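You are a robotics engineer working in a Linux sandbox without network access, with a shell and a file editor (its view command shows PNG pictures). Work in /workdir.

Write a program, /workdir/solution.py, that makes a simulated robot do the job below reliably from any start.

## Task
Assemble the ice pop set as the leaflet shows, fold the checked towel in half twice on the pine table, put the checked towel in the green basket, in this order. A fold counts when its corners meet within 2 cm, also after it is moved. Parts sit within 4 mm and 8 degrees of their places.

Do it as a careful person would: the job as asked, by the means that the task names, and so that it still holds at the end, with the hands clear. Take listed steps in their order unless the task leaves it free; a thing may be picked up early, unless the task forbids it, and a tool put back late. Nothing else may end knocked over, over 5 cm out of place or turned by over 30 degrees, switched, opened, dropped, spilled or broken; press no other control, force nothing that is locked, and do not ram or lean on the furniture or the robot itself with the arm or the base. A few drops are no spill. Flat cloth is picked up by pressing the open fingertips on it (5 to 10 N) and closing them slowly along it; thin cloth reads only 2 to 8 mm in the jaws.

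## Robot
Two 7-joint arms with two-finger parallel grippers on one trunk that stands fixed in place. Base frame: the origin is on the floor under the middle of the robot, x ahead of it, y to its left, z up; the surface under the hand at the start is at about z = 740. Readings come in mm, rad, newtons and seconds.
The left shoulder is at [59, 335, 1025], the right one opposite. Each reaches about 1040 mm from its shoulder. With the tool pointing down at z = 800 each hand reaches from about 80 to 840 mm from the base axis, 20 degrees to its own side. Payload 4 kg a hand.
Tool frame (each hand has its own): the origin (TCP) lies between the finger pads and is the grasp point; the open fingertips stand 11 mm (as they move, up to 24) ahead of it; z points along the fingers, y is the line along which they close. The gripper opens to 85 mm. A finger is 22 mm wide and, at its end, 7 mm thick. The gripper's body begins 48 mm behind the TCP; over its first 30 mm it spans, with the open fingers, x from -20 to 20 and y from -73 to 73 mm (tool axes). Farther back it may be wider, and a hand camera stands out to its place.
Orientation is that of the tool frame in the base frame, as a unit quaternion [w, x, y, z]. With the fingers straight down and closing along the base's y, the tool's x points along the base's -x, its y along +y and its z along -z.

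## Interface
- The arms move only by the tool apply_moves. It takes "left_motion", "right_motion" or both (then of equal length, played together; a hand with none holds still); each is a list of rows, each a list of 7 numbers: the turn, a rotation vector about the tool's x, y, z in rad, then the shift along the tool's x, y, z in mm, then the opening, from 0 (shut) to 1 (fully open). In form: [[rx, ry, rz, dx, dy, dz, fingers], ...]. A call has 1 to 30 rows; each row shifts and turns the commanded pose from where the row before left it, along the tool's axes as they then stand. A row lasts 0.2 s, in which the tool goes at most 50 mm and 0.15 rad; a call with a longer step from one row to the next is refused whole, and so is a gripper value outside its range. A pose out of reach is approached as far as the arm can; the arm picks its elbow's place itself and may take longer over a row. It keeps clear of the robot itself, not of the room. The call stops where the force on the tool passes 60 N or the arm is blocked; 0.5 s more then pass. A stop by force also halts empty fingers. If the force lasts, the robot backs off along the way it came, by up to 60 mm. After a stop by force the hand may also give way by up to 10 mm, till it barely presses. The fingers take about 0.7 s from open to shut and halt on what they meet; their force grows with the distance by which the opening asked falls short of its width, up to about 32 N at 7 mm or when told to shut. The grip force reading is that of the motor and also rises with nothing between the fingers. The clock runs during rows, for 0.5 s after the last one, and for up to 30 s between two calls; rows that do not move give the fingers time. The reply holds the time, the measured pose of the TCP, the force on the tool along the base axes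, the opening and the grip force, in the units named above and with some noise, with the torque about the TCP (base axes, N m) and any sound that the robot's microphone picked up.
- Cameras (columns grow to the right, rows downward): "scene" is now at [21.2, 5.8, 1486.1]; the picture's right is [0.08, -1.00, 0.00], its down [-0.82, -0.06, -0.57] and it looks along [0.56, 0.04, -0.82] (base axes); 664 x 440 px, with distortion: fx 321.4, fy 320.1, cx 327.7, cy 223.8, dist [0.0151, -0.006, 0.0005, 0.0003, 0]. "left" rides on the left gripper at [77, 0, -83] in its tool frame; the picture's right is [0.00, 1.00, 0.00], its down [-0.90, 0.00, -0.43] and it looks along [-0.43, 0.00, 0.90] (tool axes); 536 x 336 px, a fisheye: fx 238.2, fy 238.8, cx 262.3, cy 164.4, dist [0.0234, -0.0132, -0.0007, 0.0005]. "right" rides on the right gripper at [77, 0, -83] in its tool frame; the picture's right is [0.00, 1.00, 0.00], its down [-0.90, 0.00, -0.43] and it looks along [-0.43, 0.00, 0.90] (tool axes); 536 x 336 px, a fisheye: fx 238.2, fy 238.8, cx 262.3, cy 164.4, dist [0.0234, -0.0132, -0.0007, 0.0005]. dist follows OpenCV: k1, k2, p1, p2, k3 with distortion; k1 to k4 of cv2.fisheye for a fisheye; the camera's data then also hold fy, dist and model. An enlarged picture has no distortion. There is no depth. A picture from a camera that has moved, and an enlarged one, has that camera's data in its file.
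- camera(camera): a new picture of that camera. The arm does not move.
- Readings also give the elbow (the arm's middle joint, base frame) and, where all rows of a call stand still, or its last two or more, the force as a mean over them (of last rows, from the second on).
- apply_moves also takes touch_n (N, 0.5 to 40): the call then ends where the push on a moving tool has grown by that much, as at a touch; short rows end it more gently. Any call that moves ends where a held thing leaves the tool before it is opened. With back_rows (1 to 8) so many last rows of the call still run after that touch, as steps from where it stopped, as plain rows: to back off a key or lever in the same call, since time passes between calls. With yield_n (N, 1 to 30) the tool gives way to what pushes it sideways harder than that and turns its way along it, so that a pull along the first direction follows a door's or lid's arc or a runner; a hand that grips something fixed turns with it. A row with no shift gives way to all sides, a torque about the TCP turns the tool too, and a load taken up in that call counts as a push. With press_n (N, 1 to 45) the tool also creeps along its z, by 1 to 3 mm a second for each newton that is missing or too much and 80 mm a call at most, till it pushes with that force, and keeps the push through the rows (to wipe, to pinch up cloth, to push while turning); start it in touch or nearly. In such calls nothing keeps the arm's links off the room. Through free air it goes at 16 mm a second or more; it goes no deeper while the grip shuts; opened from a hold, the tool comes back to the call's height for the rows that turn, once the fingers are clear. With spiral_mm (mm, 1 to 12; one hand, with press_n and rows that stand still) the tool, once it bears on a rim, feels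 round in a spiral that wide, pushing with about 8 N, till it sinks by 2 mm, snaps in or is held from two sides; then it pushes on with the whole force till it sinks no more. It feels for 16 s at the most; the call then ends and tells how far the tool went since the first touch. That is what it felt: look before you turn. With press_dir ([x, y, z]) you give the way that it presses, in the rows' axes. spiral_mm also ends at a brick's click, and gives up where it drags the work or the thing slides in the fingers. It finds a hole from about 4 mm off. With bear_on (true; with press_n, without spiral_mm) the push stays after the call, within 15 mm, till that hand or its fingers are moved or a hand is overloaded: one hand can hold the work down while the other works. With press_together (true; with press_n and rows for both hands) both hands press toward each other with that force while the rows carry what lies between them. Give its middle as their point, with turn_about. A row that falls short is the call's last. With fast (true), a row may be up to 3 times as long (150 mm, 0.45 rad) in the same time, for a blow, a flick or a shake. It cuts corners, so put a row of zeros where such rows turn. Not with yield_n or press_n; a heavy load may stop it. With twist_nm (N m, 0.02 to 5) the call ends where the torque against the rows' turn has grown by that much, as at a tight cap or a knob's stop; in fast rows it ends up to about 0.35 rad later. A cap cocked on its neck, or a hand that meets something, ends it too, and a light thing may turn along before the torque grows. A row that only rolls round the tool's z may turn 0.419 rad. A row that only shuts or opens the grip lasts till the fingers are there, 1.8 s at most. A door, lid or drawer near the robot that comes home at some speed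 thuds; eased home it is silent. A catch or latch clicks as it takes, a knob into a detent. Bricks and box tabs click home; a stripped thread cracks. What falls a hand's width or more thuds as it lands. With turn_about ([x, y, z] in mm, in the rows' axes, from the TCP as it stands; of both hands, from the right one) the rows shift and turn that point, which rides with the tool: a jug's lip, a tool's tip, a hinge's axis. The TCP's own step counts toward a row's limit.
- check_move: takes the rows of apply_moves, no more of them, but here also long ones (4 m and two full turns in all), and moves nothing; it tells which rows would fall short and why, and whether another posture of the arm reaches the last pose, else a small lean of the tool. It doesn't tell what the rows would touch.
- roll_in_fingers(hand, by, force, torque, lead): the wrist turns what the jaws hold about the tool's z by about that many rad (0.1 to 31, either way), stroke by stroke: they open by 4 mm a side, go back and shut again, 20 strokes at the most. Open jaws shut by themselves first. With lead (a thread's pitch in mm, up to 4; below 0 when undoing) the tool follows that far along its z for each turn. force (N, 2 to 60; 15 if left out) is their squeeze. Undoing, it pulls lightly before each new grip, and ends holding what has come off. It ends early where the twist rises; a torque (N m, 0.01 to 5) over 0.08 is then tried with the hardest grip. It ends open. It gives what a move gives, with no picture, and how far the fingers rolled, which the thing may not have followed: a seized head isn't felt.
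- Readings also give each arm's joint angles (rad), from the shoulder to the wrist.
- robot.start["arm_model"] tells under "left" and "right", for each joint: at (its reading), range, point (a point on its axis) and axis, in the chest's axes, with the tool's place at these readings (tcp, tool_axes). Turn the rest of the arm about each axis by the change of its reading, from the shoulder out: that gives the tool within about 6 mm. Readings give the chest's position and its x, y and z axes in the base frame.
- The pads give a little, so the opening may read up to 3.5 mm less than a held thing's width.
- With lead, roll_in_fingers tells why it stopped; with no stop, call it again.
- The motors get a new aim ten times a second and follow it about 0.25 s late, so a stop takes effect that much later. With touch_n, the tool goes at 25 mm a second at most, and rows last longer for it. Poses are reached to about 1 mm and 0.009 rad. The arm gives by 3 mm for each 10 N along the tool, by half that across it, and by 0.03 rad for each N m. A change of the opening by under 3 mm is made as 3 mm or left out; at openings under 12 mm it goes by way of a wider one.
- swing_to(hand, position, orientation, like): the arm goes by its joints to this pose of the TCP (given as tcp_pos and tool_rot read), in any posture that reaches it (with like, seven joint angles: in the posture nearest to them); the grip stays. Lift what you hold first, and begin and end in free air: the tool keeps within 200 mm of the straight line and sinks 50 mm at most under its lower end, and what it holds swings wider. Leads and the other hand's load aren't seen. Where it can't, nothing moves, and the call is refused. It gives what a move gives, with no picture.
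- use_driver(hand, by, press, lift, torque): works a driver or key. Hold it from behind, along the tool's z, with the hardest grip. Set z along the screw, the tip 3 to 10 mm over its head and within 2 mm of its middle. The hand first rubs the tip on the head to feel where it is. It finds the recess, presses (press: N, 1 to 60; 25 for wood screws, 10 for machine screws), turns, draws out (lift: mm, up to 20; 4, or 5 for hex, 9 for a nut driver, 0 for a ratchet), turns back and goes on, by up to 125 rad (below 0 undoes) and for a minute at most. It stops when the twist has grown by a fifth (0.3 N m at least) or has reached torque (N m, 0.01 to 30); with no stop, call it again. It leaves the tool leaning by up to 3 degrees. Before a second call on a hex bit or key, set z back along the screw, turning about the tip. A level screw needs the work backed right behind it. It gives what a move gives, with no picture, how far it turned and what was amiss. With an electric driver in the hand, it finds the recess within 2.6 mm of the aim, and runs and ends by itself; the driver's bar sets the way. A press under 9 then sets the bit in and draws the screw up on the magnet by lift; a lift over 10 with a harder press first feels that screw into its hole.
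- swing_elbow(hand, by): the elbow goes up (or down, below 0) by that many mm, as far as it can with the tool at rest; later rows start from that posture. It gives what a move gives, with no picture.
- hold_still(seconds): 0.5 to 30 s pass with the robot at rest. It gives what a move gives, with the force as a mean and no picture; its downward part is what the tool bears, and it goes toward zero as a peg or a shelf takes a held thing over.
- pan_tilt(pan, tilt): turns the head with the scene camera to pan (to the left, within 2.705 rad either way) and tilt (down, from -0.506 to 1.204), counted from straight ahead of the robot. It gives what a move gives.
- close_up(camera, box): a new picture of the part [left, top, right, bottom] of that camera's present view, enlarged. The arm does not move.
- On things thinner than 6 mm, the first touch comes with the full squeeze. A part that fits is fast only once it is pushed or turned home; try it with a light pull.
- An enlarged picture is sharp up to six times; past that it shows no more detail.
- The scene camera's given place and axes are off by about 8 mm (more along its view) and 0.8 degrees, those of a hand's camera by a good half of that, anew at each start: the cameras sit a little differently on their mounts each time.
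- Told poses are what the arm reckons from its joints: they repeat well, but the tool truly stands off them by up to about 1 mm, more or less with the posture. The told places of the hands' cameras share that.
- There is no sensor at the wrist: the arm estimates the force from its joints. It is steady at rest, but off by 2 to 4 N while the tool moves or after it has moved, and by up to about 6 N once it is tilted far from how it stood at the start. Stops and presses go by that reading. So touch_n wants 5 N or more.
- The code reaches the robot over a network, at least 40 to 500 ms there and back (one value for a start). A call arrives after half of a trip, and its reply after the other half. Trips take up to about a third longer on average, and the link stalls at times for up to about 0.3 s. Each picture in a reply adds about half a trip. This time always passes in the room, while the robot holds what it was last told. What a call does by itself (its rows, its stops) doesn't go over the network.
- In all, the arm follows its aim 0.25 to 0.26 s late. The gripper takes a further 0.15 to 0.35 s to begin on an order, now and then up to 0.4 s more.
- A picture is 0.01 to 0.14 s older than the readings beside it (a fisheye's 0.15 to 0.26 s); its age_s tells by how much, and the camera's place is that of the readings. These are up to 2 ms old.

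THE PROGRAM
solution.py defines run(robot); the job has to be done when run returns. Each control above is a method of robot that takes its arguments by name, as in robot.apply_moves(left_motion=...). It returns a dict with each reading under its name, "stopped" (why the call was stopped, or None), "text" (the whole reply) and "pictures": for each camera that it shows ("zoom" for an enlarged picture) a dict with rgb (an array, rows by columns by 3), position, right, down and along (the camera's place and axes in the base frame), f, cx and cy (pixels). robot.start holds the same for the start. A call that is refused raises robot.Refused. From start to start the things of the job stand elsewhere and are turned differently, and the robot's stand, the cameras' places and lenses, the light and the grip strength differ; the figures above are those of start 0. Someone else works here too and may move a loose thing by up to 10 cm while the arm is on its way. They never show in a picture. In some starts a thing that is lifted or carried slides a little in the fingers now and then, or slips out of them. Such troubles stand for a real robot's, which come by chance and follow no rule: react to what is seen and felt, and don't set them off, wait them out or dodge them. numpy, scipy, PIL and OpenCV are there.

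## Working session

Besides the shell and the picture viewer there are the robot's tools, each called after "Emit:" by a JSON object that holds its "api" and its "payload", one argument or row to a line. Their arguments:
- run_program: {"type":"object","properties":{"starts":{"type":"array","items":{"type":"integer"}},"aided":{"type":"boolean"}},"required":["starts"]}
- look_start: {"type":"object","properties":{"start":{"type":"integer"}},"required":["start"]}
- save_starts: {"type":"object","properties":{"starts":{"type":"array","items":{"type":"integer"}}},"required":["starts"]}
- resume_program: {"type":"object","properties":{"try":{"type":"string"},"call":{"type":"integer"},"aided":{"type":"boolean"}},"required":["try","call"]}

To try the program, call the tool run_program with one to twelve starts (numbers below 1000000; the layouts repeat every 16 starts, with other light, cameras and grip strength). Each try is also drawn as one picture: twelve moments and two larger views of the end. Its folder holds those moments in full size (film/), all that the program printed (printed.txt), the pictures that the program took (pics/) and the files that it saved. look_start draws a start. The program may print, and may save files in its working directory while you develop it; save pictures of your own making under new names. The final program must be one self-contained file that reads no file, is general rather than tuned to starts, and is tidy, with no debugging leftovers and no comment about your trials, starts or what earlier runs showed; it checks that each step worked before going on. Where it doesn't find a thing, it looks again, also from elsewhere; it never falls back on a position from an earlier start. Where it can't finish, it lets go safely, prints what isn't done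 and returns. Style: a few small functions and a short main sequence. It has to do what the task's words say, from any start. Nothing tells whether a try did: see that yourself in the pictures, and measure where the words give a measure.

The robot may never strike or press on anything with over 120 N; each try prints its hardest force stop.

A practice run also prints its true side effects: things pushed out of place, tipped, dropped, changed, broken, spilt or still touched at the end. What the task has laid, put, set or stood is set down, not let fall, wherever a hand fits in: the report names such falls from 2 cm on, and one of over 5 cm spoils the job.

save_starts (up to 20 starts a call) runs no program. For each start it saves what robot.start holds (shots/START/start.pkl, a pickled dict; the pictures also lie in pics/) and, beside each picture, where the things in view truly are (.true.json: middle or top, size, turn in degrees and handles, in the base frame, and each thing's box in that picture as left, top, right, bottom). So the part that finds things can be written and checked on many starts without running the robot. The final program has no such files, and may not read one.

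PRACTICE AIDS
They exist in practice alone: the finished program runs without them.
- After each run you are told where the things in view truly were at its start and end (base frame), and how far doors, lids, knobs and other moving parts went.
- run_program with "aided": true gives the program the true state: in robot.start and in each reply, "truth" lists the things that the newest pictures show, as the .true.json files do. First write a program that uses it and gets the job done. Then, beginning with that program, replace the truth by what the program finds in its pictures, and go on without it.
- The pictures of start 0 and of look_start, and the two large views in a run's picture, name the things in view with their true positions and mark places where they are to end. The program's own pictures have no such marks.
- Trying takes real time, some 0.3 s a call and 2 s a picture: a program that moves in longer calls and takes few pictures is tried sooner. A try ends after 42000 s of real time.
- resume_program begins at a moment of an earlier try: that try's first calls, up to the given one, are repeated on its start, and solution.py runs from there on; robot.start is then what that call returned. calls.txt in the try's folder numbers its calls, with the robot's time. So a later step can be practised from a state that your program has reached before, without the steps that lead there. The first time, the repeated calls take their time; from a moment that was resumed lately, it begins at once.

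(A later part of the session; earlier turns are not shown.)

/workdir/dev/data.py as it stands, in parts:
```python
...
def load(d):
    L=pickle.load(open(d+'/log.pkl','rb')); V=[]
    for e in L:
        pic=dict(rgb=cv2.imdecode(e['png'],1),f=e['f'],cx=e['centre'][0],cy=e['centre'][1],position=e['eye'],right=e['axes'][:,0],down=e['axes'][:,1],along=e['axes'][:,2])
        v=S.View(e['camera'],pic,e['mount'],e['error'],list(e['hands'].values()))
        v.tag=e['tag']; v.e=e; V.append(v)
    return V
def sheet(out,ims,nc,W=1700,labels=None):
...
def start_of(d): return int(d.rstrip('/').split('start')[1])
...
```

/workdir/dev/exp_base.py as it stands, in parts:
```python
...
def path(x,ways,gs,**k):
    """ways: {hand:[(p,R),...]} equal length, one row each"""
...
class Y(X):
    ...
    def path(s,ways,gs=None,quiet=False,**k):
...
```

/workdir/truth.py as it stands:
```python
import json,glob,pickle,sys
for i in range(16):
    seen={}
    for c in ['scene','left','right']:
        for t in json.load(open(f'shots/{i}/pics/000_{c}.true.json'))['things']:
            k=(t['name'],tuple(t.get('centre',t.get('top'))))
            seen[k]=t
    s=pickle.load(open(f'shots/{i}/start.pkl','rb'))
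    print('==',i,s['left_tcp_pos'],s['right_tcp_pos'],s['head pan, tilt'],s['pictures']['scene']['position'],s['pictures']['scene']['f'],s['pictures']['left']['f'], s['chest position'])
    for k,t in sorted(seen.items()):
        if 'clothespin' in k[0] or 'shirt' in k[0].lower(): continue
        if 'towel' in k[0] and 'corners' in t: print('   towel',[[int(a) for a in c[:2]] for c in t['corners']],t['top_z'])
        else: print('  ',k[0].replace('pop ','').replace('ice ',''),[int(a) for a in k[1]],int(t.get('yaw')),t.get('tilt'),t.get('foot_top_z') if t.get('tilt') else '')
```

```bash
cd /workdir; cat src/f_find.py dev/hooks.py dev/s1.py dev/data.py
```

```text
# ---------------------------------------------------------------- finding the parts

AREA = np.array([[190.0, -200.0, TABLE + 2], [900.0, 680.0, TABLE + 120]])
VOXEL = 4.0


def votes(views, kind, points):
    """The mean likeness of the points over the views that show them."""
    shown = [view.shows(points) for view in views]
    total = sum(view.read(view.likeness(kind), points) * s for view, s in zip(views, shown))
    return total / np.maximum(sum(shown), 2.5)


@cache
def template(kind):
    """Points spread along the inside of a part, and points in a shell around it."""
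    rings = np.concatenate([piece[::len(RING)] for piece in SHAPES[kind]])
    k = np.arange(120)
    height = np.linspace(rings[0, 2] + 1, rings[-1, 2] - 1, len(k))
    radius, around = np.interp(height, rings[:, 2], rings[:, 0]), heading(2.39996 * k)
    inside = around * (0.6 * radius)[:, None] + UP * height[:, None]
    widest = rings[np.argmax(rings[:, 0])]
    brim = RING * (widest[0] - 4) + UP * widest[2]
    shell = around * (ndimage.maximum_filter(radius, 9) + 7)[:, None] + UP * height[:, None]
    ends = [RING[::3] * r + UP * (h + 8 * np.sign(h)) for r, _, h in rings[[0, -1]]]
    return np.concatenate([inside, brim]), np.concatenate([shell, *ends])


def directions(count):
    k = np.arange(count) + 0.5
    z = 1 - 2 * k / count
    return heading(2.39996 * k) * np.sqrt(1 - z * z)[:, None] + UP * z[:, None]


def upright_frame(axis):
    return frame(axis, [0.6, 0.8, 0.01])


def guesses(volume, kind):
    """The poses at which the part's template best matches the volume, best first."""
    inside, shell = template(kind)
    blobs = ndimage.gaussian_filter(volume, 2.2, mode="constant") - ndimage.gaussian_filter(volume, (7, 7, 2.2))
    blobs *= np.indices(volume.shape).sum(axis=0) % 2
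    blobs /= ndimage.maximum_filter(blobs, 15) + 0.1
    cells = np.column_stack(np.unravel_index(np.argsort(-blobs, axis=None)[:2500], volume.shape))
    padded = np.pad(volume, 20)
    padded[:, :, :19] = -1
    strides = np.array(padded.strides) // padded.itemsize
    middle, frames = bulk(kind), upright_frame(directions(160))

    def mean(points, R):
        offsets = np.rint((points - middle) @ R.T / VOXEL).astype(int) @ strides
        return padded.ravel()[((cells + 20) @ strides)[:, None] + offsets]

    scores = np.array([mean(inside, R).mean(axis=1) - 0.7 * mean(shell, R).clip(0).mean(axis=1) for R in frames])
    for n in np.argsort(-scores.max(axis=0)):
        R = frames[np.argmax(scores[:, n])]
        yield Thing(kind, AREA[0] + cells[n] * VOXEL - R @ middle, R)


def apart(a, b, by):
    """Whether the middle of a is farther than that from the axis of b."""
    offset = (a.p - b.p) @ b.R
    return norm(offset - UP * np.clip(offset[2], -35, 35)) > by


def bulk(kind):
    """Where a part is thickest, in its own frame."""
    return UP * {"mold": 0.0, "funnel": -14.0}.get(kind, 11.0)


def pointed(thing, axis):
    """The part turned about its bulk so that it points along axis."""
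    R = upright_frame(axis)
    return Thing(thing.kind, thing.at(bulk(thing.kind)) - R @ bulk(thing.kind), R)


def best_fit(guess, views, others):
    """The best fit from the guess, the guess end for end, and the guess upright."""
    part = fit(guess, views, others)
    if part.seen < 0.15:
        return part
    axes = [-part.axis, UP, *(directions(12) if part.kind == "funnel" else [])]
    fits = [part, *[fit(pointed(part, axis), views, others) for axis in axes]]
    return fit(max(fits, key=lambda thing: thing.seen), views, others, FINE)


def find_parts(views, kind, wanted, others):
    """Up to that many parts of one kind, apart from those among the others."""
    cells = np.moveaxis(np.mgrid[tuple(slice(a, b, VOXEL) for a, b in AREA.T)], 0, -1).astype(np.float32)
    volume = ramp(votes(views, kind, cells), 0.5 if kind == "mold" else 0.25, 1.0) ** 1.5
    known, found, tried = [thing for thing in others if thing.kind == kind], [], []
    for guess in guesses(volume, kind):
        if all(apart(guess, thing, 24) for thing in known + found) and all(apart(guess, t, 14) for t in tried):
            tried.append(guess)
            part = best_fit(guess, views, [*others, *found])
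            rests = -5 < np.concatenate(part.pieces())[:, 2].min() - TABLE < 40
            if part.seen > 0.35 and rests and all(apart(part, thing, 24) for thing in known + found):
                found.append(part)
            if sum(thing.seen > 0.6 for thing in found) >= wanted or len(tried) > 8 * wanted + 8:
                break
    return sorted(found, key=lambda thing: -thing.seen)[:wanted]


def best_match(grid, maps, patterns, reach, angles):
    """The pose on the table at which the patterns, functions of x and y, best match the maps."""
    pitch = norm(grid[1, 0] - grid[0, 0])
    side = np.arange(-(reach // pitch), reach // pitch + 1) * pitch
    x, y = np.meshgrid(side, side, indexing="ij")
    best = (-np.inf,)
    for angle in angles:
        kernels = patterns(x * np.cos(angle) + y * np.sin(angle), y * np.cos(angle) - x * np.sin(angle))
        score = sum(cv2.filter2D(m.astype(np.float32), -1, k, borderType=cv2.BORDER_CONSTANT)
                    for m, k in zip(maps, kernels))
        best = max(best, (score.max(), angle, np.unravel_index(score.argmax(), score.shape)))
    return np.append(grid[best[2]][:2], TABLE), turn(UP * best[1]), best[0]


def rectangle(x, y, half_length, half_width):
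    """A pattern that adds up what is inside a rectangle, less what is just around it."""
    beyond = np.maximum(abs(x) - half_length, abs(y) - half_width)
    inside, around = beyond < 0, (beyond > 2) & (beyond < 18)
    return inside / inside.sum() - around / around.sum()


def find_rack(views):
    """The rack, or None. Its coloured dots tell its ends apart."""
    grid = table_grid(AREA[0][:2], AREA[1][:2], VOXEL, TABLE + 8)
    p, R, _ = best_match(grid, [votes(views, "rack", grid)], lambda x, y: [rectangle(x, y, 120, 32)],
                         150, np.arange(0, np.pi, 0.05))

    def dots(rack):
        return sum(votes(views, colour, rack.at([socket + DOT]))[0] for colour, socket in zip(STICKS, SOCKETS))

    rack = max((fit(Thing("rack", p, R * [end, end, 1]), views) for end in (1, -1)), key=dots)
    return rack if dots(rack) > 0.5 and rack.seen > 0.3 else None


def find_board(views):
    """The drying board: yellower than the table, with dark holes at the tops of its pegs."""
    def median(kind, z):
        grid = table_grid(AREA[0][:2], AREA[1][:2], 3, z)
        values = np.ma.array([view.read(view.likeness(kind), grid) for view in views],
                             mask=[~view.shows(grid) for view in views])
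        return grid, np.ma.median(values, axis=0).filled(0)

    def patterns(x, y):
        pegs = sum(np.exp(-((x - a) ** 2 + (y - b) ** 2) / 12) for a, b, _ in PEGS)
        return rectangle(x, y, 120, 95), 3 * pegs / pegs.sum()

    grid, tone = median("wood tone", TABLE + 10)
    wood = median("clutter", TABLE + 10)[1] < 0.1
    yellower = np.clip((np.median(tone[wood & (tone > 0)]) - tone) / 0.12, -1, 1) * wood
    p, R, _ = best_match(grid, [yellower, median("hole", TABLE + 61)[1]], patterns, 180,
                         np.arange(0, 2 * np.pi, 0.035))
    return Thing("board", p, R)


def find_clutter(views, things):
    """Points on whatever else stands on the table: tub, pegs for clothes, basket and leaflet."""
    cells = np.moveaxis(np.mgrid[190:1000:5, -420:740:5, TABLE + 7:TABLE + 53:5], 0, -1)
    foreign, white, count = np.zeros((3, *cells.shape[:3]))
    for view in views:
        known = np.zeros(view.rgb.shape[:2], np.uint8)
        for piece in view.hands + [piece for thing in things for piece in thing.pieces()]:
            if ((piece - view.eye) @ view.axes[:, 2]).min() > 5:
                cv2.fillConvexPoly(known, cv2.convexHull(np.int32(view.project(piece))), 1)
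        shown = view.shows(cells) & (view.read(cv2.dilate(known, np.ones((7, 7))), cells) == 0)
        foreign += shown * view.read(ndimage.grey_closing(view.likeness("clutter"), 5), cells)
        white += shown * view.read(ndimage.grey_closing(view.likeness("rack"), 15), cells)
        count += shown
    solid = ndimage.binary_opening((count > 2) & (foreign > 0.85 * count), np.ones((2, 2, 1)))
    solid = np.logical_and.accumulate(solid, axis=2)
    tall = ndimage.binary_opening((solid & (white > 0.7 * count))[..., -1], np.ones((5, 5)))
    wall = cells[tall & ~ndimage.binary_erosion(tall)][:, -1]
    leaning = [wall + [0.3 * rise, 0, rise] for rise in range(0, 230, 8)]
    return np.concatenate([cells[solid & ~ndimage.binary_erosion(solid, border_value=0)], *leaning])


# ================= dev hooks
import pickle, builtins, traceback, time
np.set_printoptions(suppress=True,linewidth=200,precision=2)
_f=open('out.txt','w')
def say(*a): builtins.print(*a,file=_f,flush=True)
LOG=[]; TAG=['']; TRUTH=[None]; RIG=[None]
def tag(t): TAG[0]=t
def layout(robot):
    K=[484.8,465.7,514.6,473.3,460.3,419.4,445.2,427.5,491.6,540.1,535.4,480.1,493.4,537.8,430.1,483.1]
    return int(np.argmin(np.abs(np.array(K)-robot.start['left_tcp_pos'][0])))
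_call=Rig.call
def _c(self,control,**k):
    RIG[0]=self
    try: r=_call(self,control,**k)
    except self.robot.Refused as e:
        say('REFUSED',control,str(e)[:200]); raise
    if r.get('truth'): TRUTH[0]=r['truth']
    if control=='check_move':
        if 'every row is in reach' not in r['text']: say('  check:',r['text'][:230].replace('\n',' '))
    elif 'left_tcp_pos' in r:
        extra=[l for l in r['text'].split('\n') if l and not any(l.startswith(a) for a in ['time_s','left_','right_','chest','head']) and 'allow a turn' not in l]
        hs=[h for h in SIDE if h+'_motion' in k or k.get('hand')==h]
        for h in hs:
            if VERBOSE or extra or control!='apply_moves':
                say(f"  {r['time_s']:.1f}",TAG[0],control[:5],h[0],np.round(r[h+'_tcp_pos'],1),'F',r[h+'_ft_force'],'w',r[h+'_gripper_width'],r[h+'_grip_force'],'q',np.round(r[h+'_joint angles'],1),' '.join(extra)[:160])
    return r
Rig.call=_c
VERBOSE=False
_look=Rig.look
def _l(self,camera,point,radius):
    v=_look(self,camera,point,radius)
    LOG.append(dict(tag=TAG[0],camera=camera,point=np.array(point),radius=radius,png=cv2.imencode('.png',v.rgb)[1],f=v.f,centre=v.centre,eye=v.told_eye,axes=v.told_axes,mount=v.mount,error=self.error[camera].copy(),
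        hands={h:(*self.pose(h),self.width(h)) for h in SIDE},elbows={h:self.state[h+'_elbow'] for h in SIDE},t=self.state['time_s'],truth=TRUTH[0]))
    return v
Rig.look=_l
def run(robot):
    TRUTH[0]=robot.start.get('truth')
    try: job(robot)
    except Exception: say(traceback.format_exc()); builtins.print('EXC')
    pickle.dump(LOG,open('log.pkl','wb'))
def job(robot):
    global VERBOSE; VERBOSE=False
    rig=Rig(robot); A=np.radians
    T=np.array([520.,280,750]); W=np.array([450.,-170,740])
    rig.face_table()
    OBS=viewpoint(np.array([400.,-400,1180]),np.array([480.,250,780]),A(-90))
    rig.travel('right',viewpoint(np.array([300.,-330,1130]),W,A(-150)))
    tag('cal'); rig.look('right',W,330)
    for eye,az in [((350,300,1170),140),((520,560,1170),90)]:
        rig.travel('left',viewpoint(np.array(eye,float),T,A(az))); tag('survey'); rig.look('left',T,400)
    tag('cal')
    for eye,az in [((450,-430,1130),-90),((620,-200,1130),0),((450,20,1130),90)]:
        rig.travel('right',viewpoint(np.array(eye,float),W,A(az))); rig.look('right',W,330)
    rig.travel('right',OBS)
    tag('survey'); rig.look('right',T,400); rig.look('scene',T,380)
    tag('cal'); rig.look('scene',W,260)
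    things=[t for t in robot.start['truth'] if any(k in t['name'] for k in('mold','stick','funnel','rack'))]
    def fine(cam):
        for i,t in enumerate(things):
            tag(f"fine{i}:{t['name']}"); rig.look(cam,np.array(t['centre']),140 if 'rack' in t['name'] else 62)
    fine('scene'); fine('right')
    for eye,az in [((660,300,1150),0),((520,30,1160),-90),((500,280,1180),-30)]:
        rig.travel('left',viewpoint(np.array(eye,float),T,A(az))); tag('survey'); rig.look('left',T,400)
    fine('left')
"""offline helpers: load logged views"""
import pickle,glob,sys,cv2,numpy as np,os
def source():
    return ''.join(open(f).read() for f in sorted(glob.glob('/workdir/src/[a-y]_*.py')))
import types
S=types.ModuleType('S'); sys.modules['S']=S
open('/tmp/S.py','w').write(source())
exec(compile(source(),'/tmp/S.py','exec'),S.__dict__)
np.set_printoptions(suppress=True,linewidth=200,precision=2)
def load(d):
    L=pickle.load(open(d+'/log.pkl','rb')); V=[]
    for e in L:
        pic=dict(rgb=cv2.imdecode(e['png'],1),f=e['f'],cx=e['centre'][0],cy=e['centre'][1],position=e['eye'],right=e['axes'][:,0],down=e['axes'][:,1],along=e['axes'][:,2])
        v=S.View(e['camera'],pic,e['mount'],e['error'],list(e['hands'].values()))
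        v.tag=e['tag']; v.e=e; V.append(v)
    return V
def sheet(out,ims,nc,W=1700,labels=None):
    w=W//nc; h=int(w*max(i.shape[0]/i.shape[1] for i in ims)); T=[]
    for k,a in enumerate(ims):
        if a.ndim==2: a=np.dstack([np.clip(a*255 if a.dtype!=np.uint8 else a,0,255).astype(np.uint8)]*3)
        s=min(w/a.shape[1],h/a.shape[0]); a=cv2.resize(a,None,fx=s,fy=s,interpolation=cv2.INTER_AREA if s<1 else cv2.INTER_CUBIC)[:h,:w]
        im=np.zeros((h,w,3),np.uint8); im[:a.shape[0],:a.shape[1]]=a[:,:,::-1]
        if labels: cv2.putText(im,str(labels[k]),(3,14),0,0.5,(0,255,255),1)
        T.append(im)
    while len(T)%nc: T.append(T[0]*0)
    cv2.imwrite('/workdir/pics/'+out,np.vstack([np.hstack(T[i:i+nc]) for i in range(0,len(T),nc)]))
import json
def truth(layout):
    T={}
    for c in ['scene','left','right']:
        for t in json.load(open(f'/workdir/shots/{layout%16}/pics/000_{c}.true.json'))['things']:
            T[(t['name'],tuple(t.get('centre',t.get('top',[0]))))]=t
    return list(T.values())
def kind(name):
    for k in ('mold','funnel','rack'):
        if k in name: return k
    if 'stick' in name: return name.split()[0]
def loadc(d):
    V=load(d)
    if os.path.exists(d+'/err.pkl'):
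        err=pickle.load(open(d+'/err.pkl','rb'))
        for v in V: v.correct(err[v.camera])
    return V
def start_of(d): return int(d.rstrip('/').split('start')[1])
class Plot:
    def __init__(s,x0,x1,y0,y1,W=600,H=600,step=.5):
        s.b=(x0,x1,y0,y1); s.im=np.full((H,W,3),255,np.uint8)
        for x in np.arange(np.ceil(x0/step)*step,x1,step): cv2.line(s.im,s.px(x,y0),s.px(x,y1),(215,)*3); cv2.putText(s.im,f'{x:g}',s.px(x,y0),0,.4,(0,0,0))
        for y in np.arange(np.ceil(y0/step)*step,y1,step): cv2.line(s.im,s.px(x0,y),s.px(x1,y),(215,)*3); cv2.putText(s.im,f'{y:g}',s.px(x0,y),0,.4,(0,0,0))
    def px(s,x,y):
        x0,x1,y0,y1=s.b;H,W=s.im.shape[:2]; return int((x-x0)/(x1-x0)*W),int(H-1-(y-y0)/(y1-y0)*H)
    def dot(s,q,c,r=2,fill=-1):
        for x,y in np.reshape(q,(-1,2)): cv2.circle(s.im,s.px(x,y),r,c,fill)

def overlay(v,things,others=(),z=1):
    im=cv2.resize(v.rgb,None,fx=z,fy=z,interpolation=cv2.INTER_CUBIC)
    for t in things:
        P,N,sc=S.outline(v,t,others)
        for q in v.project(P): cv2.circle(im,tuple(np.int32(((q+.5)*z-.5)*16)),12,(0,255,255),-1,cv2.LINE_AA,4)
    return im
```

```bash
cd /workdir; cat dev/t_find.py dev/t_obs.py dev/t_all.sh dev/t_cal.py last.sh
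```

```text
import sys,time; sys.path.insert(0,'/workdir/dev')
from data import *
for d in sys.argv[1:]:
    V=loadc(d); A=[v for v in V if v.tag=='survey' and v.camera!='right']; T=[t for t in truth(start_of(d)) if kind(t['name'])]
    t0=time.time(); rack=S.find_rack(A); F=[rack] if rack else []
    for k in (*S.STICKS,'funnel','mold'): F+=S.find_parts(A,k,4 if k=='mold' else 1,F)
    out=[]
    for t in T:
        k=kind(t['name']); c=[f for f in F if f.kind==k]
        if not c: out.append(k+' NONE'); continue
        f=min(c,key=lambda f:np.linalg.norm(f.p-t['centre'])); e=f.p-t['centre']+(25.5*S.UP if k=='rack' else 0)
        a=(np.degrees(np.arctan2(f.R[1,0],f.R[0,0]))-t['yaw']+180)%360-180 if k=='rack' else np.degrees(np.arccos(f.axis[2]))-t['tilt']
        out.append(f"{k[:2]} {e[0]:.0f},{e[1]:.0f},{e[2]:.0f} a{a:.0f} s{f.seen*100:.0f}"+(f"/{S.fit(S.pointed(f,-f.axis),A,[g for g in F if g is not f]).seen*100:.0f}" if k=='mold' else ''))
    print(d[-2:],f'{time.time()-t0:.0f}s',' | '.join(out),flush=True)
    pickle.dump([(f.kind,f.p,f.R,f.seen) for f in F],open(d+'/found.pkl','wb'))
import sys,time; sys.path.insert(0,'/workdir/dev')
from data import *
ims=[]
for d in sorted(glob.glob('runs/010*')):
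    V=loadc(d); A=[v for v in V if v.tag=='survey' and v.camera!='right']; F=[S.Thing(*f) for f in pickle.load(open(d+'/found.pkl','rb'))]
    t0=time.time(); B=S.find_board(A); t1=time.time(); C=S.find_clutter(A,F); print(d[-2:],B.p,np.degrees(S.turn_of(B.R)[2]).round(),len(C),f'{t1-t0:.1f} {time.time()-t1:.1f}')
    pickle.dump(((B.p,B.R),C),open(d+'/obs.pkl','wb'))
    g=S.table_grid((200,-150),(950,700),2,745)[::-1,::-1]
    m=np.nan_to_num(np.nanmedian(np.stack([np.where(v.shows(g)[...,None],v.read(v.rgb.astype(np.float32),g),np.nan) for v in A]),0)).astype(np.uint8).copy()
    px=lambda p:(int((698-p[1])/2),int((948-p[0])/2))
    for p in C[np.argsort(C[:,2])]:
        if p[2]<830: cv2.circle(m,px(p),0,(255,0,255) if p[2]>795 else (0,255,255) if p[2]>775 else (0,0,255),-1)
    for P in B.pieces(): cv2.polylines(m,[cv2.convexHull(np.int32([px(p) for p in P]))],True,(255,255,255))
    ims.append(m)
sheet('a.png',ims,4,1700)
cd /workdir; python3 dev/t_find.py runs/009* runs/010_start1* runs/010_start30 runs/010_start20 > /tmp/o1 & python3 dev/t_find.py runs/010_start2[1-9] >/tmp/o2; wait; cat /tmp/o1 /tmp/o2 | sed 's/-0\([, ]\)/0\1/g'
import sys,time; sys.path.insert(0,'/workdir/dev')
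from data import *
for d in sys.argv[1:]:
    V=load(d); A=[v for v in V if v.tag in('cal','survey')]
    err={}; t=time.time(); r=S.calibrate(A,err)
    print(d[-7:],r[0],round(r[1],2),f'{time.time()-t:.0f}s',*[f"{c[0]} {np.round(e[:3],1)} {np.round(np.degrees(e[3:]),2)}" for c,e in err.items()])
    pickle.dump(err,open(d+'/err.pkl','wb'))
#!/bin/bash
# last.sh N : show out.txt of last N runs
cd /workdir; date; for d in $(ls -d runs/* | tail -$1); do echo $d; cat $d/out.txt | sed "s/\.0,/,/g; s/\.0\]/]/g; s/'own_corners'://; s/'lies_open'/open/" | cut -c1-${2:-220}; done
```

```bash
cd /workdir; cat dev/exp_base.py dev/e6.py; ls runs; ls start0/pics
```

```text
import pickle, time
class X:
    def __init__(s, robot):
        s.robot=robot; s.r=dict(robot.start); s.n=0; s.log=[]
        if 'left_tcp_pos' not in s.r: s.r=robot.hold_still(seconds=0.5)
    def call(s,name,**k):
        r=getattr(s.robot,name)(**k)
        if 'left_tcp_pos' in r: s.r=r
        if 'truth' in r and r['truth']: s.truth=r['truth']
        return r
    def pose(s,h): return np.array(s.r[h+'_tcp_pos']),from_quat(s.r[h+'_tool_rot'])
    def rows(s,p0,R0,p,R,g,n):
        rv=rotvec(R0.T@R); rows=[];Rc=R0
        for i in range(n):
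            rows.append([float(a) for a in list(rv/n)+list(Rc.T@((p-p0)/n))+[g]]); Rc=Rc@turn(rv/n)
        return rows
    def go(s,h,p,R,g=1.0,step=45,**k):
        p=np.array(p,float);p0,R0=s.pose(h)
        n=int(max(np.linalg.norm(p-p0)/step,np.linalg.norm(rotvec(R0.T@R))/0.14))+1
        rows=s.rows(p0,R0,p,R,g,n)
        for i in range(0,n,30): r=s.call('apply_moves',**{h+'_motion':rows[i:i+30]},**k)
        s.rep(h,p,R,r)
        return r
    def rep(s,h,p,R,r):
        extra=[l for l in r['text'].split('\n') if not any(l.startswith(a) for a in ['time_s','left_','right_','chest','head'])]
        print(f"{r['time_s']:.1f}",h,np.round(p,1),'err',np.round(s.pose(h)[0]-p,1),np.round(rotvec(s.pose(h)[1].T@R),3),'F',r[h+'_ft_force'],'w',r[h+'_gripper_width'],r[h+'_grip_force'],'q',np.round(r[h+'_joint angles'],2),r['stopped'],extra)
    def swing(s,h,p,R,like=None):
        k={} if like is None else {'like':list(map(float,like))}
        r=s.call('swing_to',hand=h,position=list(map(float,p)),orientation=to_quat(R),**k); s.rep(h,np.array(p),R,r); return r
    def pic(s,cam,box=None,tag=''):
        r=s.call('camera',camera=cam) if box is None else s.call('close_up',camera=cam,box=[float(b) for b in box])
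        p=list(r['pictures'].values())[0]
        s.log.append(dict(tag=tag,cam=cam,box=box,pic=p,state={k:v for k,v in s.r.items() if k not in('pictures','truth')},truth=r.get('truth')))
        return p
    def save(s): pickle.dump(s.log,open('log.pkl','wb'))
def Rz(a): return turn([0,0,np.radians(a)])
def Ry(a): return turn([0,np.radians(a),0])
def Rx(a): return turn([np.radians(a),0,0])
NAT=Rz(180)@DOWN
def pinproj(p,X_):
    d=np.array(X_)-p['position']; z=d@p['along']
    return np.array([p['cx']+p['f']*(d@p['right'])/z,p['cy']+p['f']*(d@p['down'])/z])
np.set_printoptions(suppress=True,linewidth=200)
def tipz(w): return np.sqrt(57.15**2-(w/2-6)**2)-33
def frame(z,y):
    z=unit(z); y=unit(np.array(y,float)-z*(np.array(y,float)@z)); return np.column_stack([np.cross(y,z),y,z])
def path(x,ways,gs,**k):
    """ways: {hand:[(p,R),...]} equal length, one row each"""
    rows={}
    for h,w in ways.items():
        p0,R0=x.pose(h); rows[h]=[]
        for i,(p,R) in enumerate(w):
            g=gs[i] if hasattr(gs,'__len__') else gs
            rows[h].append([float(a) for a in list(rotvec(R0.T@R))+list(R0.T@(p-p0))+[g]]); p0,R0=p,R
    n=len(w)
    for i in range(0,n,30): r=x.call('apply_moves',**{h+'_motion':rows[h][i:i+30] for h in rows},**k)
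    for h,w in ways.items(): x.rep(h,w[-1][0],w[-1][1],r)
def line(x,goals,g,step=40,**k):
    n=1
    for h,(p,R) in goals.items():
        p0,R0=x.pose(h); n=max(n,int(max(np.linalg.norm(p-p0)/step,np.linalg.norm(rotvec(R0.T@R))/0.14))+1)
    ways={}
    for h,(p,R) in goals.items():
        p0,R0=x.pose(h); rv=rotvec(R0.T@R)
        ways[h]=[(p0+(p-p0)*t,R0@turn(rv*t)) for t in np.arange(1,n+1)/n]
    path(x,ways,g,**k)
def towel(x):
    for t in x.truth:
        if t['name']=='checked towel': return t
def look(x,tag,c=None,w=330):
    sc=x.robot.start['pictures'].get('scene') or x.__dict__.get('sc') or x.__dict__.setdefault('sc',x.pic('scene'))
    u=pinproj(sc,c); s=w/np.linalg.norm(np.array(c)-sc['position'])*sc['f']
    x.pic('scene',np.clip([u[0]-s,u[1]-s*.66,u[0]+s,u[1]+s*.66],0,[664,440,664,440]),tag)
    t=towel(x)
    if t: print(tag,{k:v for k,v in t.items() if k not in('name','box','centre','corners')})
import builtins
_f=open('out.txt','w')
def print(*a): builtins.print(*a,file=_f,flush=True)
def layout(robot):
    K=[484.8,465.7,514.6,473.3,460.3,419.4,445.2,427.5,491.6,540.1,535.4,480.1,493.4,537.8,430.1,483.1]
    return int(np.argmin(np.abs(np.array(K)-robot.start['left_tcp_pos'][0])))
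class Y(X):
    """tracks the commanded pose"""
    def __init__(s,robot):
        X.__init__(s,robot); s.cmd={h:s.pose(h) for h in('left','right')}; s.g={'left':1.,'right':1.}
        s.truth=robot.start.get('truth')
    def swing(s,h,p,R,like=None):
        r=X.swing(s,h,p,R,like); s.cmd[h]=(np.array(p,float),R); return r
    def sync(s,*hs):
        for h in hs: s.cmd[h]=s.pose(h)
    def path(s,ways,gs=None,quiet=False,**k):
        rows={}
        for h,w in ways.items():
            p0,R0=s.cmd[h]; rows[h]=[]
            for i,(p,R) in enumerate(w):
                g=s.g[h] if gs is None else gs[i] if hasattr(gs,'__len__') else gs
                rows[h].append([float(a) for a in list(rotvec(R0.T@R))+list(R0.T@(p-p0))+[g]]); p0,R0=p,R
            s.cmd[h]=(p0,R0); s.g[h]=g
        for i in range(0,len(w),30):
            r=s.call('apply_moves',**{h+'_motion':rows[h][i:i+30] for h in rows},**k)
            bad=r['stopped'] or 'out of reach' in r['text']
            if bad: break
        for h,w in ways.items():
            if bad or not quiet: s.rep(h,w[-1][0],w[-1][1],r)
        if bad: s.sync(*ways)
        return r
    def line(s,goals,g=None,step=40,**k):
        return s.via([goals],g,step,**k)
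    def via(s,seq,g=None,step=40,**k):
        ways={h:[] for h in seq[0]}; cur=dict(s.cmd)
        for goals in seq:
            n=1
            for h,(p,R) in goals.items():
                p0,R0=cur[h]; n=max(n,int(max(np.linalg.norm(p-p0)/step,np.linalg.norm(rotvec(R0.T@R))/0.14))+1)
            for h,(p,R) in goals.items():
                p0,R0=cur[h]; rv=rotvec(R0.T@R)
                ways[h]+=[(p0+(p-p0)*t,R0@turn(rv*t)) for t in np.arange(1,n+1)/n]; cur[h]=(p,R)
        return s.path(ways,g,**k)
    def rep(s,h,p,R,r):
        extra=[l for l in r['text'].split('\n') if not any(l.startswith(a) for a in ['time_s','left_','right_','chest','head']) and 'allow a turn' not in l]
        print(f"{r['time_s']:.1f}",h[0],np.round(p).astype(int),'e',np.round(s.pose(h)[0]-p,1),'F',r[h+'_ft_force'],'w',r[h+'_gripper_width'],r[h+'_grip_force'],extra or '')
def pinch(x,G,w,F=7):
    x.line({h:(P-R[:,2]*tipz(w)+UP*(6+11*abs(R[2,0])),R) for h,(P,R) in G.items()},w/85,quiet=True)
    for h,(P,R) in G.items():
        d={'press_dir':[float(a) for a in R.T@-UP]}
        x.call('apply_moves',**{h+'_motion':[[0,0,0,0,0,0,w/85]]*5},press_n=F,**d)
    for h,(P,R) in G.items():
        d={'press_dir':[float(a) for a in R.T@-UP]}
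        r=x.call('apply_moves',**{h+'_motion':[[0,0,0,0,0,0,float(g)] for g in np.linspace(w/85,0,5)[1:]]+[[0]*7]*2},press_n=F,**d); x.rep(h,P,R,r)
        x.g[h]=0.; p,R=x.cmd[h]; x.cmd[h]=(np.array([p[0],p[1],x.pose(h)[0][2]-2]),R)
def gaps(x):
    t=towel(x)
    if not t: return
    C=np.array(t['own_corners']); print('   GAPS',[int(np.linalg.norm(C[i]-C[j])) for i,j in[(0,3),(1,2),(0,1),(3,2),(0,2),(1,3)]])
def rollto(x,goals):
    """move to goals, rolling the way joint 7 allows"""
    seq=[{}, {}, {}]
    for h,(p,R) in goals.items():
        p0,R0=x.cmd[h]; q=x.r[h+'_joint angles']; q1=posture(h,p,R)[0][0]
        ax=np.cross(R0[:,2],R[:,2]); S=unit(ax)*np.arctan2(np.linalg.norm(ax),R0[:,2]@R[:,2])
        tw=rotvec((turn(S)@R0).T@R)[2]; want=SIDE[h]*(q1[6]-q[6])
        tw=min([tw,tw-2*np.pi,tw+2*np.pi],key=lambda a:abs(a-want))
        for i in range(3):
            t=(i+1)/3; seq[i][h]=(p0+(p-p0)*t,turn(S*t)@R0@turn([0,0,tw*t]))
    return x.via(seq,quiet=True)
def poses(G,u,end,s,z,a=0):
    out={}
    for h,(P,R) in G.items():
        Rt=turn(np.cross(UP,u)*np.radians(a))@R
        out[h]=(P+end+u*s+UP*z-Rt[:,2]*24,Rt)
    return out
def release(x,G,w=.35):
    x.path({h:[x.cmd[h]]*2 for h in G},[w,w],quiet=True)
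    x.via([{h:(x.cmd[h][0]-x.cmd[h][1][:,2]*50,x.cmd[h][1]) for h in G},{h:(x.cmd[h][0]-x.cmd[h][1][:,2]*50+UP*100,G[h][1]) for h in G}],step=30,quiet=True)
def pinch2(x,G,w,F=7,n=5):
    x.line({h:(P-R[:,2]*tipz(w)+UP*(8+11*abs(R[2,0])),R) for h,(P,R) in G.items()},w/85,quiet=True)
    x.call('apply_moves',**{h+'_motion':[[0,0,0,0,0,0,w/85]]*6 for h in G},press_n=F)
    for h,(P,R) in G.items(): x.rep(h,P,R,x.r)
    r=x.call('apply_moves',**{h+'_motion':[[0,0,0,0,0,0,float(g)] for g in np.linspace(w/85,0,n)[1:]]+[[0]*7]*2 for h in G},press_n=F)
    for h,(P,R) in G.items():
        x.rep(h,P,R,r); x.g[h]=0.; x.cmd[h]=(x.pose(h)[0]-UP*2,R)
def fold1(x,V):
    C=np.array(towel(x)['own_corners']);C[:,2]=741; mid=C.mean(0)
    u=unit(C[2]+C[3]-C[0]-C[1]); v=unit(C[1]+C[2]-C[0]-C[3])
    G={'left':((C[0]+C[3])/2+v*16,frame(-UP,u)),'right':((C[1]+C[2])/2-v*16,frame(-UP,-u))}
    if x.r['left_joint angles'][1]<0: x.swing('left',G['left'][0]+UP*200,G['left'][1],[0,0.4,0,1.4,0,1.3,0])
    rollto(x,{h:(P+UP*200,R) for h,(P,R) in G.items()})
    pinch2(x,G,56)
    G={h:(P-v*SIDE[h]*4,R) for h,(P,R) in G.items()}
    s=np.clip(560-mid[0],40,135); e=u*s
    x.via([poses(G,u,e,-s,175),poses(G,u,e,-280,170),poses(G,u,e,-270,160),poses(G,u,e,-190,125),poses(G,u,e,-35,25,15),poses(G,u,e,0,12,15)],step=28)
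    release(x,G)
    rollto(x,{'left':(np.array([400,300,1000.]),x.cmd['left'][1]),'right':(x.cmd['right'][0]+v*30,x.cmd['right'][1])})
    look(x,'fold1',mid); gaps(x)
def fold2(x,V):
    C=np.array(towel(x)['own_corners']);C[:,2]=742
    v=unit(C[1]+C[2]-C[0]-C[3]); u=np.cross(UP,v)
    P=C.mean(0)+u*80
    G={'right':(P,frame(-UP,v))}
    rollto(x,{'right':(P+UP*60,G['right'][1])})
    pinch2(x,G,V['w2'],V['F'])
    if V['again']:
        x.path({'right':[x.cmd['right']]},.15,quiet=True)
        x.line({'right':(x.cmd['right'][0]+UP*12,G['right'][1])},quiet=True)
        x.path({'right':[x.cmd['right']]},V['again']/85,quiet=True)
        pinch2(x,G,V['again'],V['F'])
    x.pic('right',[150,40,380,270],'pinched2')
    d=-v; e=d*110
    x.via([poses(G,d,e,-110,285),poses(G,d,e,-340,275)],step=30)
    look(x,'hang2',P+UP*100); gaps(x)
    x.via([poses(G,d,e,-325,255),poses(G,d,e,-250,215),poses(G,d,e,-35,28,15),poses(G,d,e,0,16,15)],step=25)
    release(x,G)
    x.line({'right':(P+v*250+UP*200,G['right'][1])},quiet=True)
    look(x,'fold2',P,220); gaps(x)
    return v,P
def stow(x,V,v,P):
    T={t['name']:t for t in x.robot.start['truth']}
    B=T['towel basket']; edge=T['pine table']['top'][1]-930
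    b=np.array(B['top']); a=np.radians(B['yaw']); d=np.array([np.cos(a),np.sin(a),0]); d*=-np.sign(d[1]); far=np.cross(UP,d)
    C=np.array(towel(x)['own_corners']);C[:,2]=742; u=np.cross(UP,v)
    c=C.mean(0)+u*80
    S=c-v*62; R=frame(-UP,-u); w=70
    rollto(x,{'right':(S+UP*70,R)})
    x.line({'right':(S+UP*(tipz(w)+14),R)},w/85,quiet=True)
    x.call('apply_moves',right_motion=[[0,0,0,0,0,0,w/85]]*6,press_n=4)
    goal=np.array([min(S[0],470),edge+62-V['over'],742]); sh=goal-S
    R2=frame(-UP,[-1,0,0]); p0=x.cmd['right'][0]
    x.line({'right':(p0+sh,R2)},step=20,press_n=4)
    x.sync('right'); x.line({'right':(x.cmd['right'][0]+UP*150,R2)},quiet=True)
    look(x,'over',goal,200); gaps(x); print('edge',edge)
    way=[(-135,265,0),(-120,235,0),(-60,175,5),(70,35,15),(95,12,20)]
    def wp(s,z,tr,t):
        R=turn(far*np.radians(tr))@turn(d*np.radians(t))@frame(-UP,d)
        if R[:,2]@d>0: R=turn(far*np.radians(-tr))@turn(d*np.radians(t))@frame(-UP,d)
        return b-far*8+d*s+UP*z-R[:,2]*24,R
    ts=[next((t for t in range(0,70,5) if posture('right',*wp(*k,t))[2][0]>0.15),70) for k in way]
    def gp(t):
        z=np.array([np.sin(np.radians(t)),np.cos(np.radians(t)),0]); R=frame(z,-UP)
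        return np.array([goal[0],edge-4-11*z[0],744])-z*24,R
    tg=next((t for t in range(min(ts[-1],40),50,5) if posture('right',gp(t)[0]-[0,60,0],gp(t)[1])[2][0]>0.15),45)
    ts=[max(t,min(tg,25)) for t in ts]
    p,R=gp(tg); print('tilts',ts,tg,posture('right',p,R)[0].round(2))
    rollto(x,{'right':(p+[0,-60,160],R)})
    x.via([{'right':(p+[0,-60,-8],R)},{'right':(p+[0,0,-8],R)}],1.0,step=30)
    x.pic('right',[150,40,380,270],'flat')
    x.path({'right':[(p+[0,0,-8+2*k],R) for k in range(1,5)]+[(p,R)]*2},[.7,.45,.25,.1,0,0])
    x.pic('right',[150,40,380,270],'flat2'); gaps(x)
    R1=wp(0,0,0,tg)[1]; R1=turn(UP*np.arctan2(-1*d[0],-d[1]))@R1
    tip=p+R[:,2]*24
    Rm=R@turn(rotvec(R.T@R1)*.5)
    x.via([{'right':(tip+[0,15,60]-Rm[:,2]*24,Rm)},{'right':(tip+[0,170,300]-R1[:,2]*24,R1)}],step=25)
    look(x,'hang3',goal+[0,170,150]); gaps(x)
    W=[{'right':wp(*k,t)} for k,t in zip(way,ts)]
    x.via([{'right':(W[0]['right'][0]+UP*55,W[0]['right'][1])},W[0]],step=30)
    x.via(W[1:],step=20)
    look(x,'in',b,220); gaps(x)
    p,R=x.cmd['right']
    x.path({'right':[(p,R)]*2},.2,quiet=True)
    x.via([{'right':(p+d*10+UP*15,R)},{'right':(p+d*20+UP*100,R)},{'right':(np.array([550,-500,1000.]),R)}],step=30)
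    look(x,'end',b,200); gaps(x)
def run(robot):
    x=Y(robot)
    L=layout(robot)
    V=dict(w2=58,F=7,again=0,over=42)
    V.update({2:{},15:dict(again=50),6:{},11:dict(again=50),1:dict(w2=64),3:dict(w2=64,F=9),4:dict(w2=54,again=56),5:dict(F=5),9:dict(F=10,over=35),10:dict(again=44,over=35)}[L])
    print(V)
    fold1(x,V)
    v,P=fold2(x,V)
    x.save()
    stow(x,V,v,P)
    x.save()
002_start1
003_start1
004_start1
004_start6
004_start7
004_start9
005_start1
005_start6
005_start7
006_start11
006_start15
006_start2
006_start6
007_start6
008_start1
008_start10
008_start11
008_start15
008_start2
008_start3
008_start4
008_start5
008_start6
008_start9
009_start0
009_start7
010_start16
010_start17
010_start18
010_start20
010_start21
010_start23
010_start24
010_start25
010_start27
010_start28
010_start29
010_start30
000_left.json
000_left.png
000_right.json
000_right.png
000_scene.json
000_scene.png
```

View /workdir/start0/pics/000_scene.png

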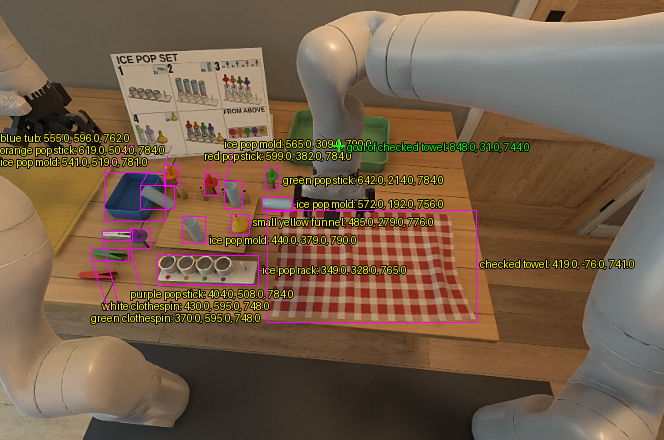

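```bash
cd /workdir; cat > /tmp/ov.py <<'E'
import sys; sys.path.insert(0,'/workdir/dev')
from data import *
ims=[];L=[]
for d in sorted(glob.glob('runs/009*')+glob.glob('runs/010*'),key=lambda d:start_of(d)%16):
    V=load(d); v=[v for v in V if v.tag=='survey' and v.camera=='scene'][0]
    ims.append(v.rgb[30:420,90:580]); L.append(d[-7:]+' L%d'%(start_of(d)%16))
sheet('a.png',ims,4,1900,L)
E
python3 /tmp/ov.py; python3 truth.py 2>/dev/null | head -5 | cut -c1-600; bash dev/t_all.sh | cut -c1-330
```

```text
== 0 [484.8, 575.3, 1009.2] [376.0, 18.4, 989.4] [0.075, 0.969] [  21.2    5.8 1486.1] 321.4 238.2 [0.2, -0.1, 1025.0]
   blue tub [555, 596, 762] -90 0 
   towel [[246, 158], [285, -331], [591, -312], [560, 180]] 756.0
   green stick [642, 214, 784] 94 0 
   mold [440, 379, 790] 166 0 
t0 11s ra -3,-1,0 a0 s63 | mo -2,-1,1 a0 s72/66 | re -2,0,0 a1 s74 | mo -2,-1,-1 a0 s62/58 | or -3,-1,-2 a1 s62 | mo -2,0,1 a0 s72/63 | gr -2,0,1 a1 s75 | mo -3,-1,0 a-1 s77/75 | pu -3,-1,0 a1 s67 | fu -2,0,-1 a2 s71
t7 17s ra -1,2,0 a0 s56 | mo 0,2,3 a0 s74/64 | re 0,2,2 a1 s75 | mo 0,3,2 a1 s55/49 | or 0,1,1 a-1 s59 | mo 0,1,1 a1 s77/69 | gr -1,3,3 a1 s71 | mo 0,2,2 a0 s80/73 | pu 0,2,1 a0 s74 | fu 0,2,0 a2 s69
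16 10s ra 0,1,0 a0 s78 | mo 1,0,1 a0 s80/69 | re 1,0,-1 a1 s82 | mo 1,1,-1 a3 s67/62 | or 0,-1,-1 a4 s62 | mo 1,0,1 a0 s80/68 | gr 0,0,0 a1 s86 | mo 0,-1,0 a0 s88/82 | pu 1,1,0 a2 s70 | fu 0,1,-2 a3 s70
17 8s ra -1,1,0 a0 s70 | mo -1,1,1 a0 s80/73 | re 0,2,0 a2 s76 | mo -1,1,1 a0 s83/69 | or -2,0,1 a0 s60 | mo -1,1,1 a0 s83/70 | gr -1,2,-1 a2 s70 | mo 0,1,0 a0 s77/67 | pu -2,2,0 a2 s71 | fu -2,1,0 a0 s70
18 9s ra -2,1,0 a-1 s80 | mo -1,0,1 a0 s89/81 | re -1,0,1 a1 s71 | mo 0,0,1 a0 s85/75 | or -1,0,0 a1 s76 | mo -1,0,1 a0 s88/76 | gr -1,0,0 a0 s82 | mo 0,0,0 a1 s86/79 | pu -1,1,0 a1 s80 | fu -1,0,-1 a3 s65
30 9s ra -2,2,0 a0 s75 | mo -1,2,1 a0 s72/68 | re 0,2,0 a-1 s79 | mo 0,1,1 a1 s71/65 | or -1,1,0 a0 s78 | mo -1,2,1 a0 s76/69 | gr 0,1,0 a0 s80 | mo -1,1,1 a0 s82/74 | pu 0,3,-1 a-2 s73 | fu -1,0,0 a1 s63
20 10s ra 0,1,0 a0 s78 | mo 0,0,2 a0 s80/65 | re -1,0,1 a0 s70 | mo 0,1,1 a0 s80/68 | or 1,0,1 a4 s59 | mo -1,1,1 a1 s83/69 | gr 0,1,1 a2 s77 | mo 0,1,1 a0 s78/68 | pu -1,1,0 a1 s70 | fu -1,0,-1 a0 s73
21 9s ra -1,1,0 a0 s74 | mo -1,0,1 a0 s79/68 | re 0,0,1 a0 s77 | mo 0,0,0 a0 s77/71 | or 0,-1,0 a0 s74 | mo 0,0,1 a1 s74/67 | gr 0,0,0 a1 s83 | mo -1,0,1 a1 s83/71 | pu -1,0,0 a0 s78 | fu 1,1,1 a-1 s66
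23 9s ra -1,1,0 a0 s73 | mo 0,1,1 a0 s86/72 | re 0,1,-1 a0 s84 | mo 0,1,1 a0 s71/61 | or 0,0,-2 a0 s66 | mo 0,0,0 a0 s87/75 | gr 0,2,0 a1 s80 | mo 0,1,0 a0 s88/76 | pu 0,1,-1 a1 s78 | fu 0,0,-2 a1 s73
24 13s ra -1,1,0 a-1 s69 | mo 0,0,0 a0 s86/72 | re 0,0,0 a0 s78 | mo 0,0,0 a0 s76/67 | or -3,-1,3 a-8 s39 | mo 0,-1,0 a0 s91/79 | gr 0,0,-1 a1 s80 | mo 0,-1,-1 a1 s88/81 | pu 0,1,0 a1 s80 | fu 0,0,-2 a1 s69
25 9s ra -1,2,0 a0 s66 | mo -1,0,1 a0 s83/69 | re -1,0,1 a0 s85 | mo -1,1,1 a0 s83/75 | or 0,-1,0 a2 s64 | mo 1,0,2 a0 s80/67 | gr 0,0,1 a1 s86 | mo 0,0,2 a0 s87/73 | pu 0,0,0 a2 s82 | fu -1,0,-2 a2 s70
27 9s ra -2,0,0 a0 s73 | mo -1,0,2 a0 s81/73 | re -1,1,0 a1 s83 | mo -1,-1,2 a0 s86/75 | or -1,-2,0 a-1 s64 | mo -1,0,1 a0 s84/72 | gr -1,1,1 a0 s75 | mo -1,0,2 a1 s90/78 | pu -2,0,0 a1 s80 | fu -1,0,-1 a1 s77
28 11s ra 1,1,0 a0 s58 | mo 1,-1,1 a1 s74/63 | re 1,-2,1 a2 s70 | mo 2,-1,1 a0 s74/64 | or 0,-2,0 a0 s61 | mo 0,-1,1 a0 s81/71 | gr 1,-2,0 a2 s75 | mo 2,-1,0 a1 s75/69 | pu 1,-1,0 a1 s73 | fu 1,-1,-3 a1 s63
29 9s ra 0,1,0 a0 s74 | mo 0,0,1 a1 s86/73 | re 1,1,0 a2 s74 | mo 1,1,1 a0 s81/68 | or 0,-1,1 a1 s76 | mo 0,1,0 a1 s73/63 | gr 0,0,0 a0 s81 | mo 1,0,-1 a-1 s87/80 | pu 0,0,-1 a1 s77 | fu 1,0,-2 a3 s65
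```

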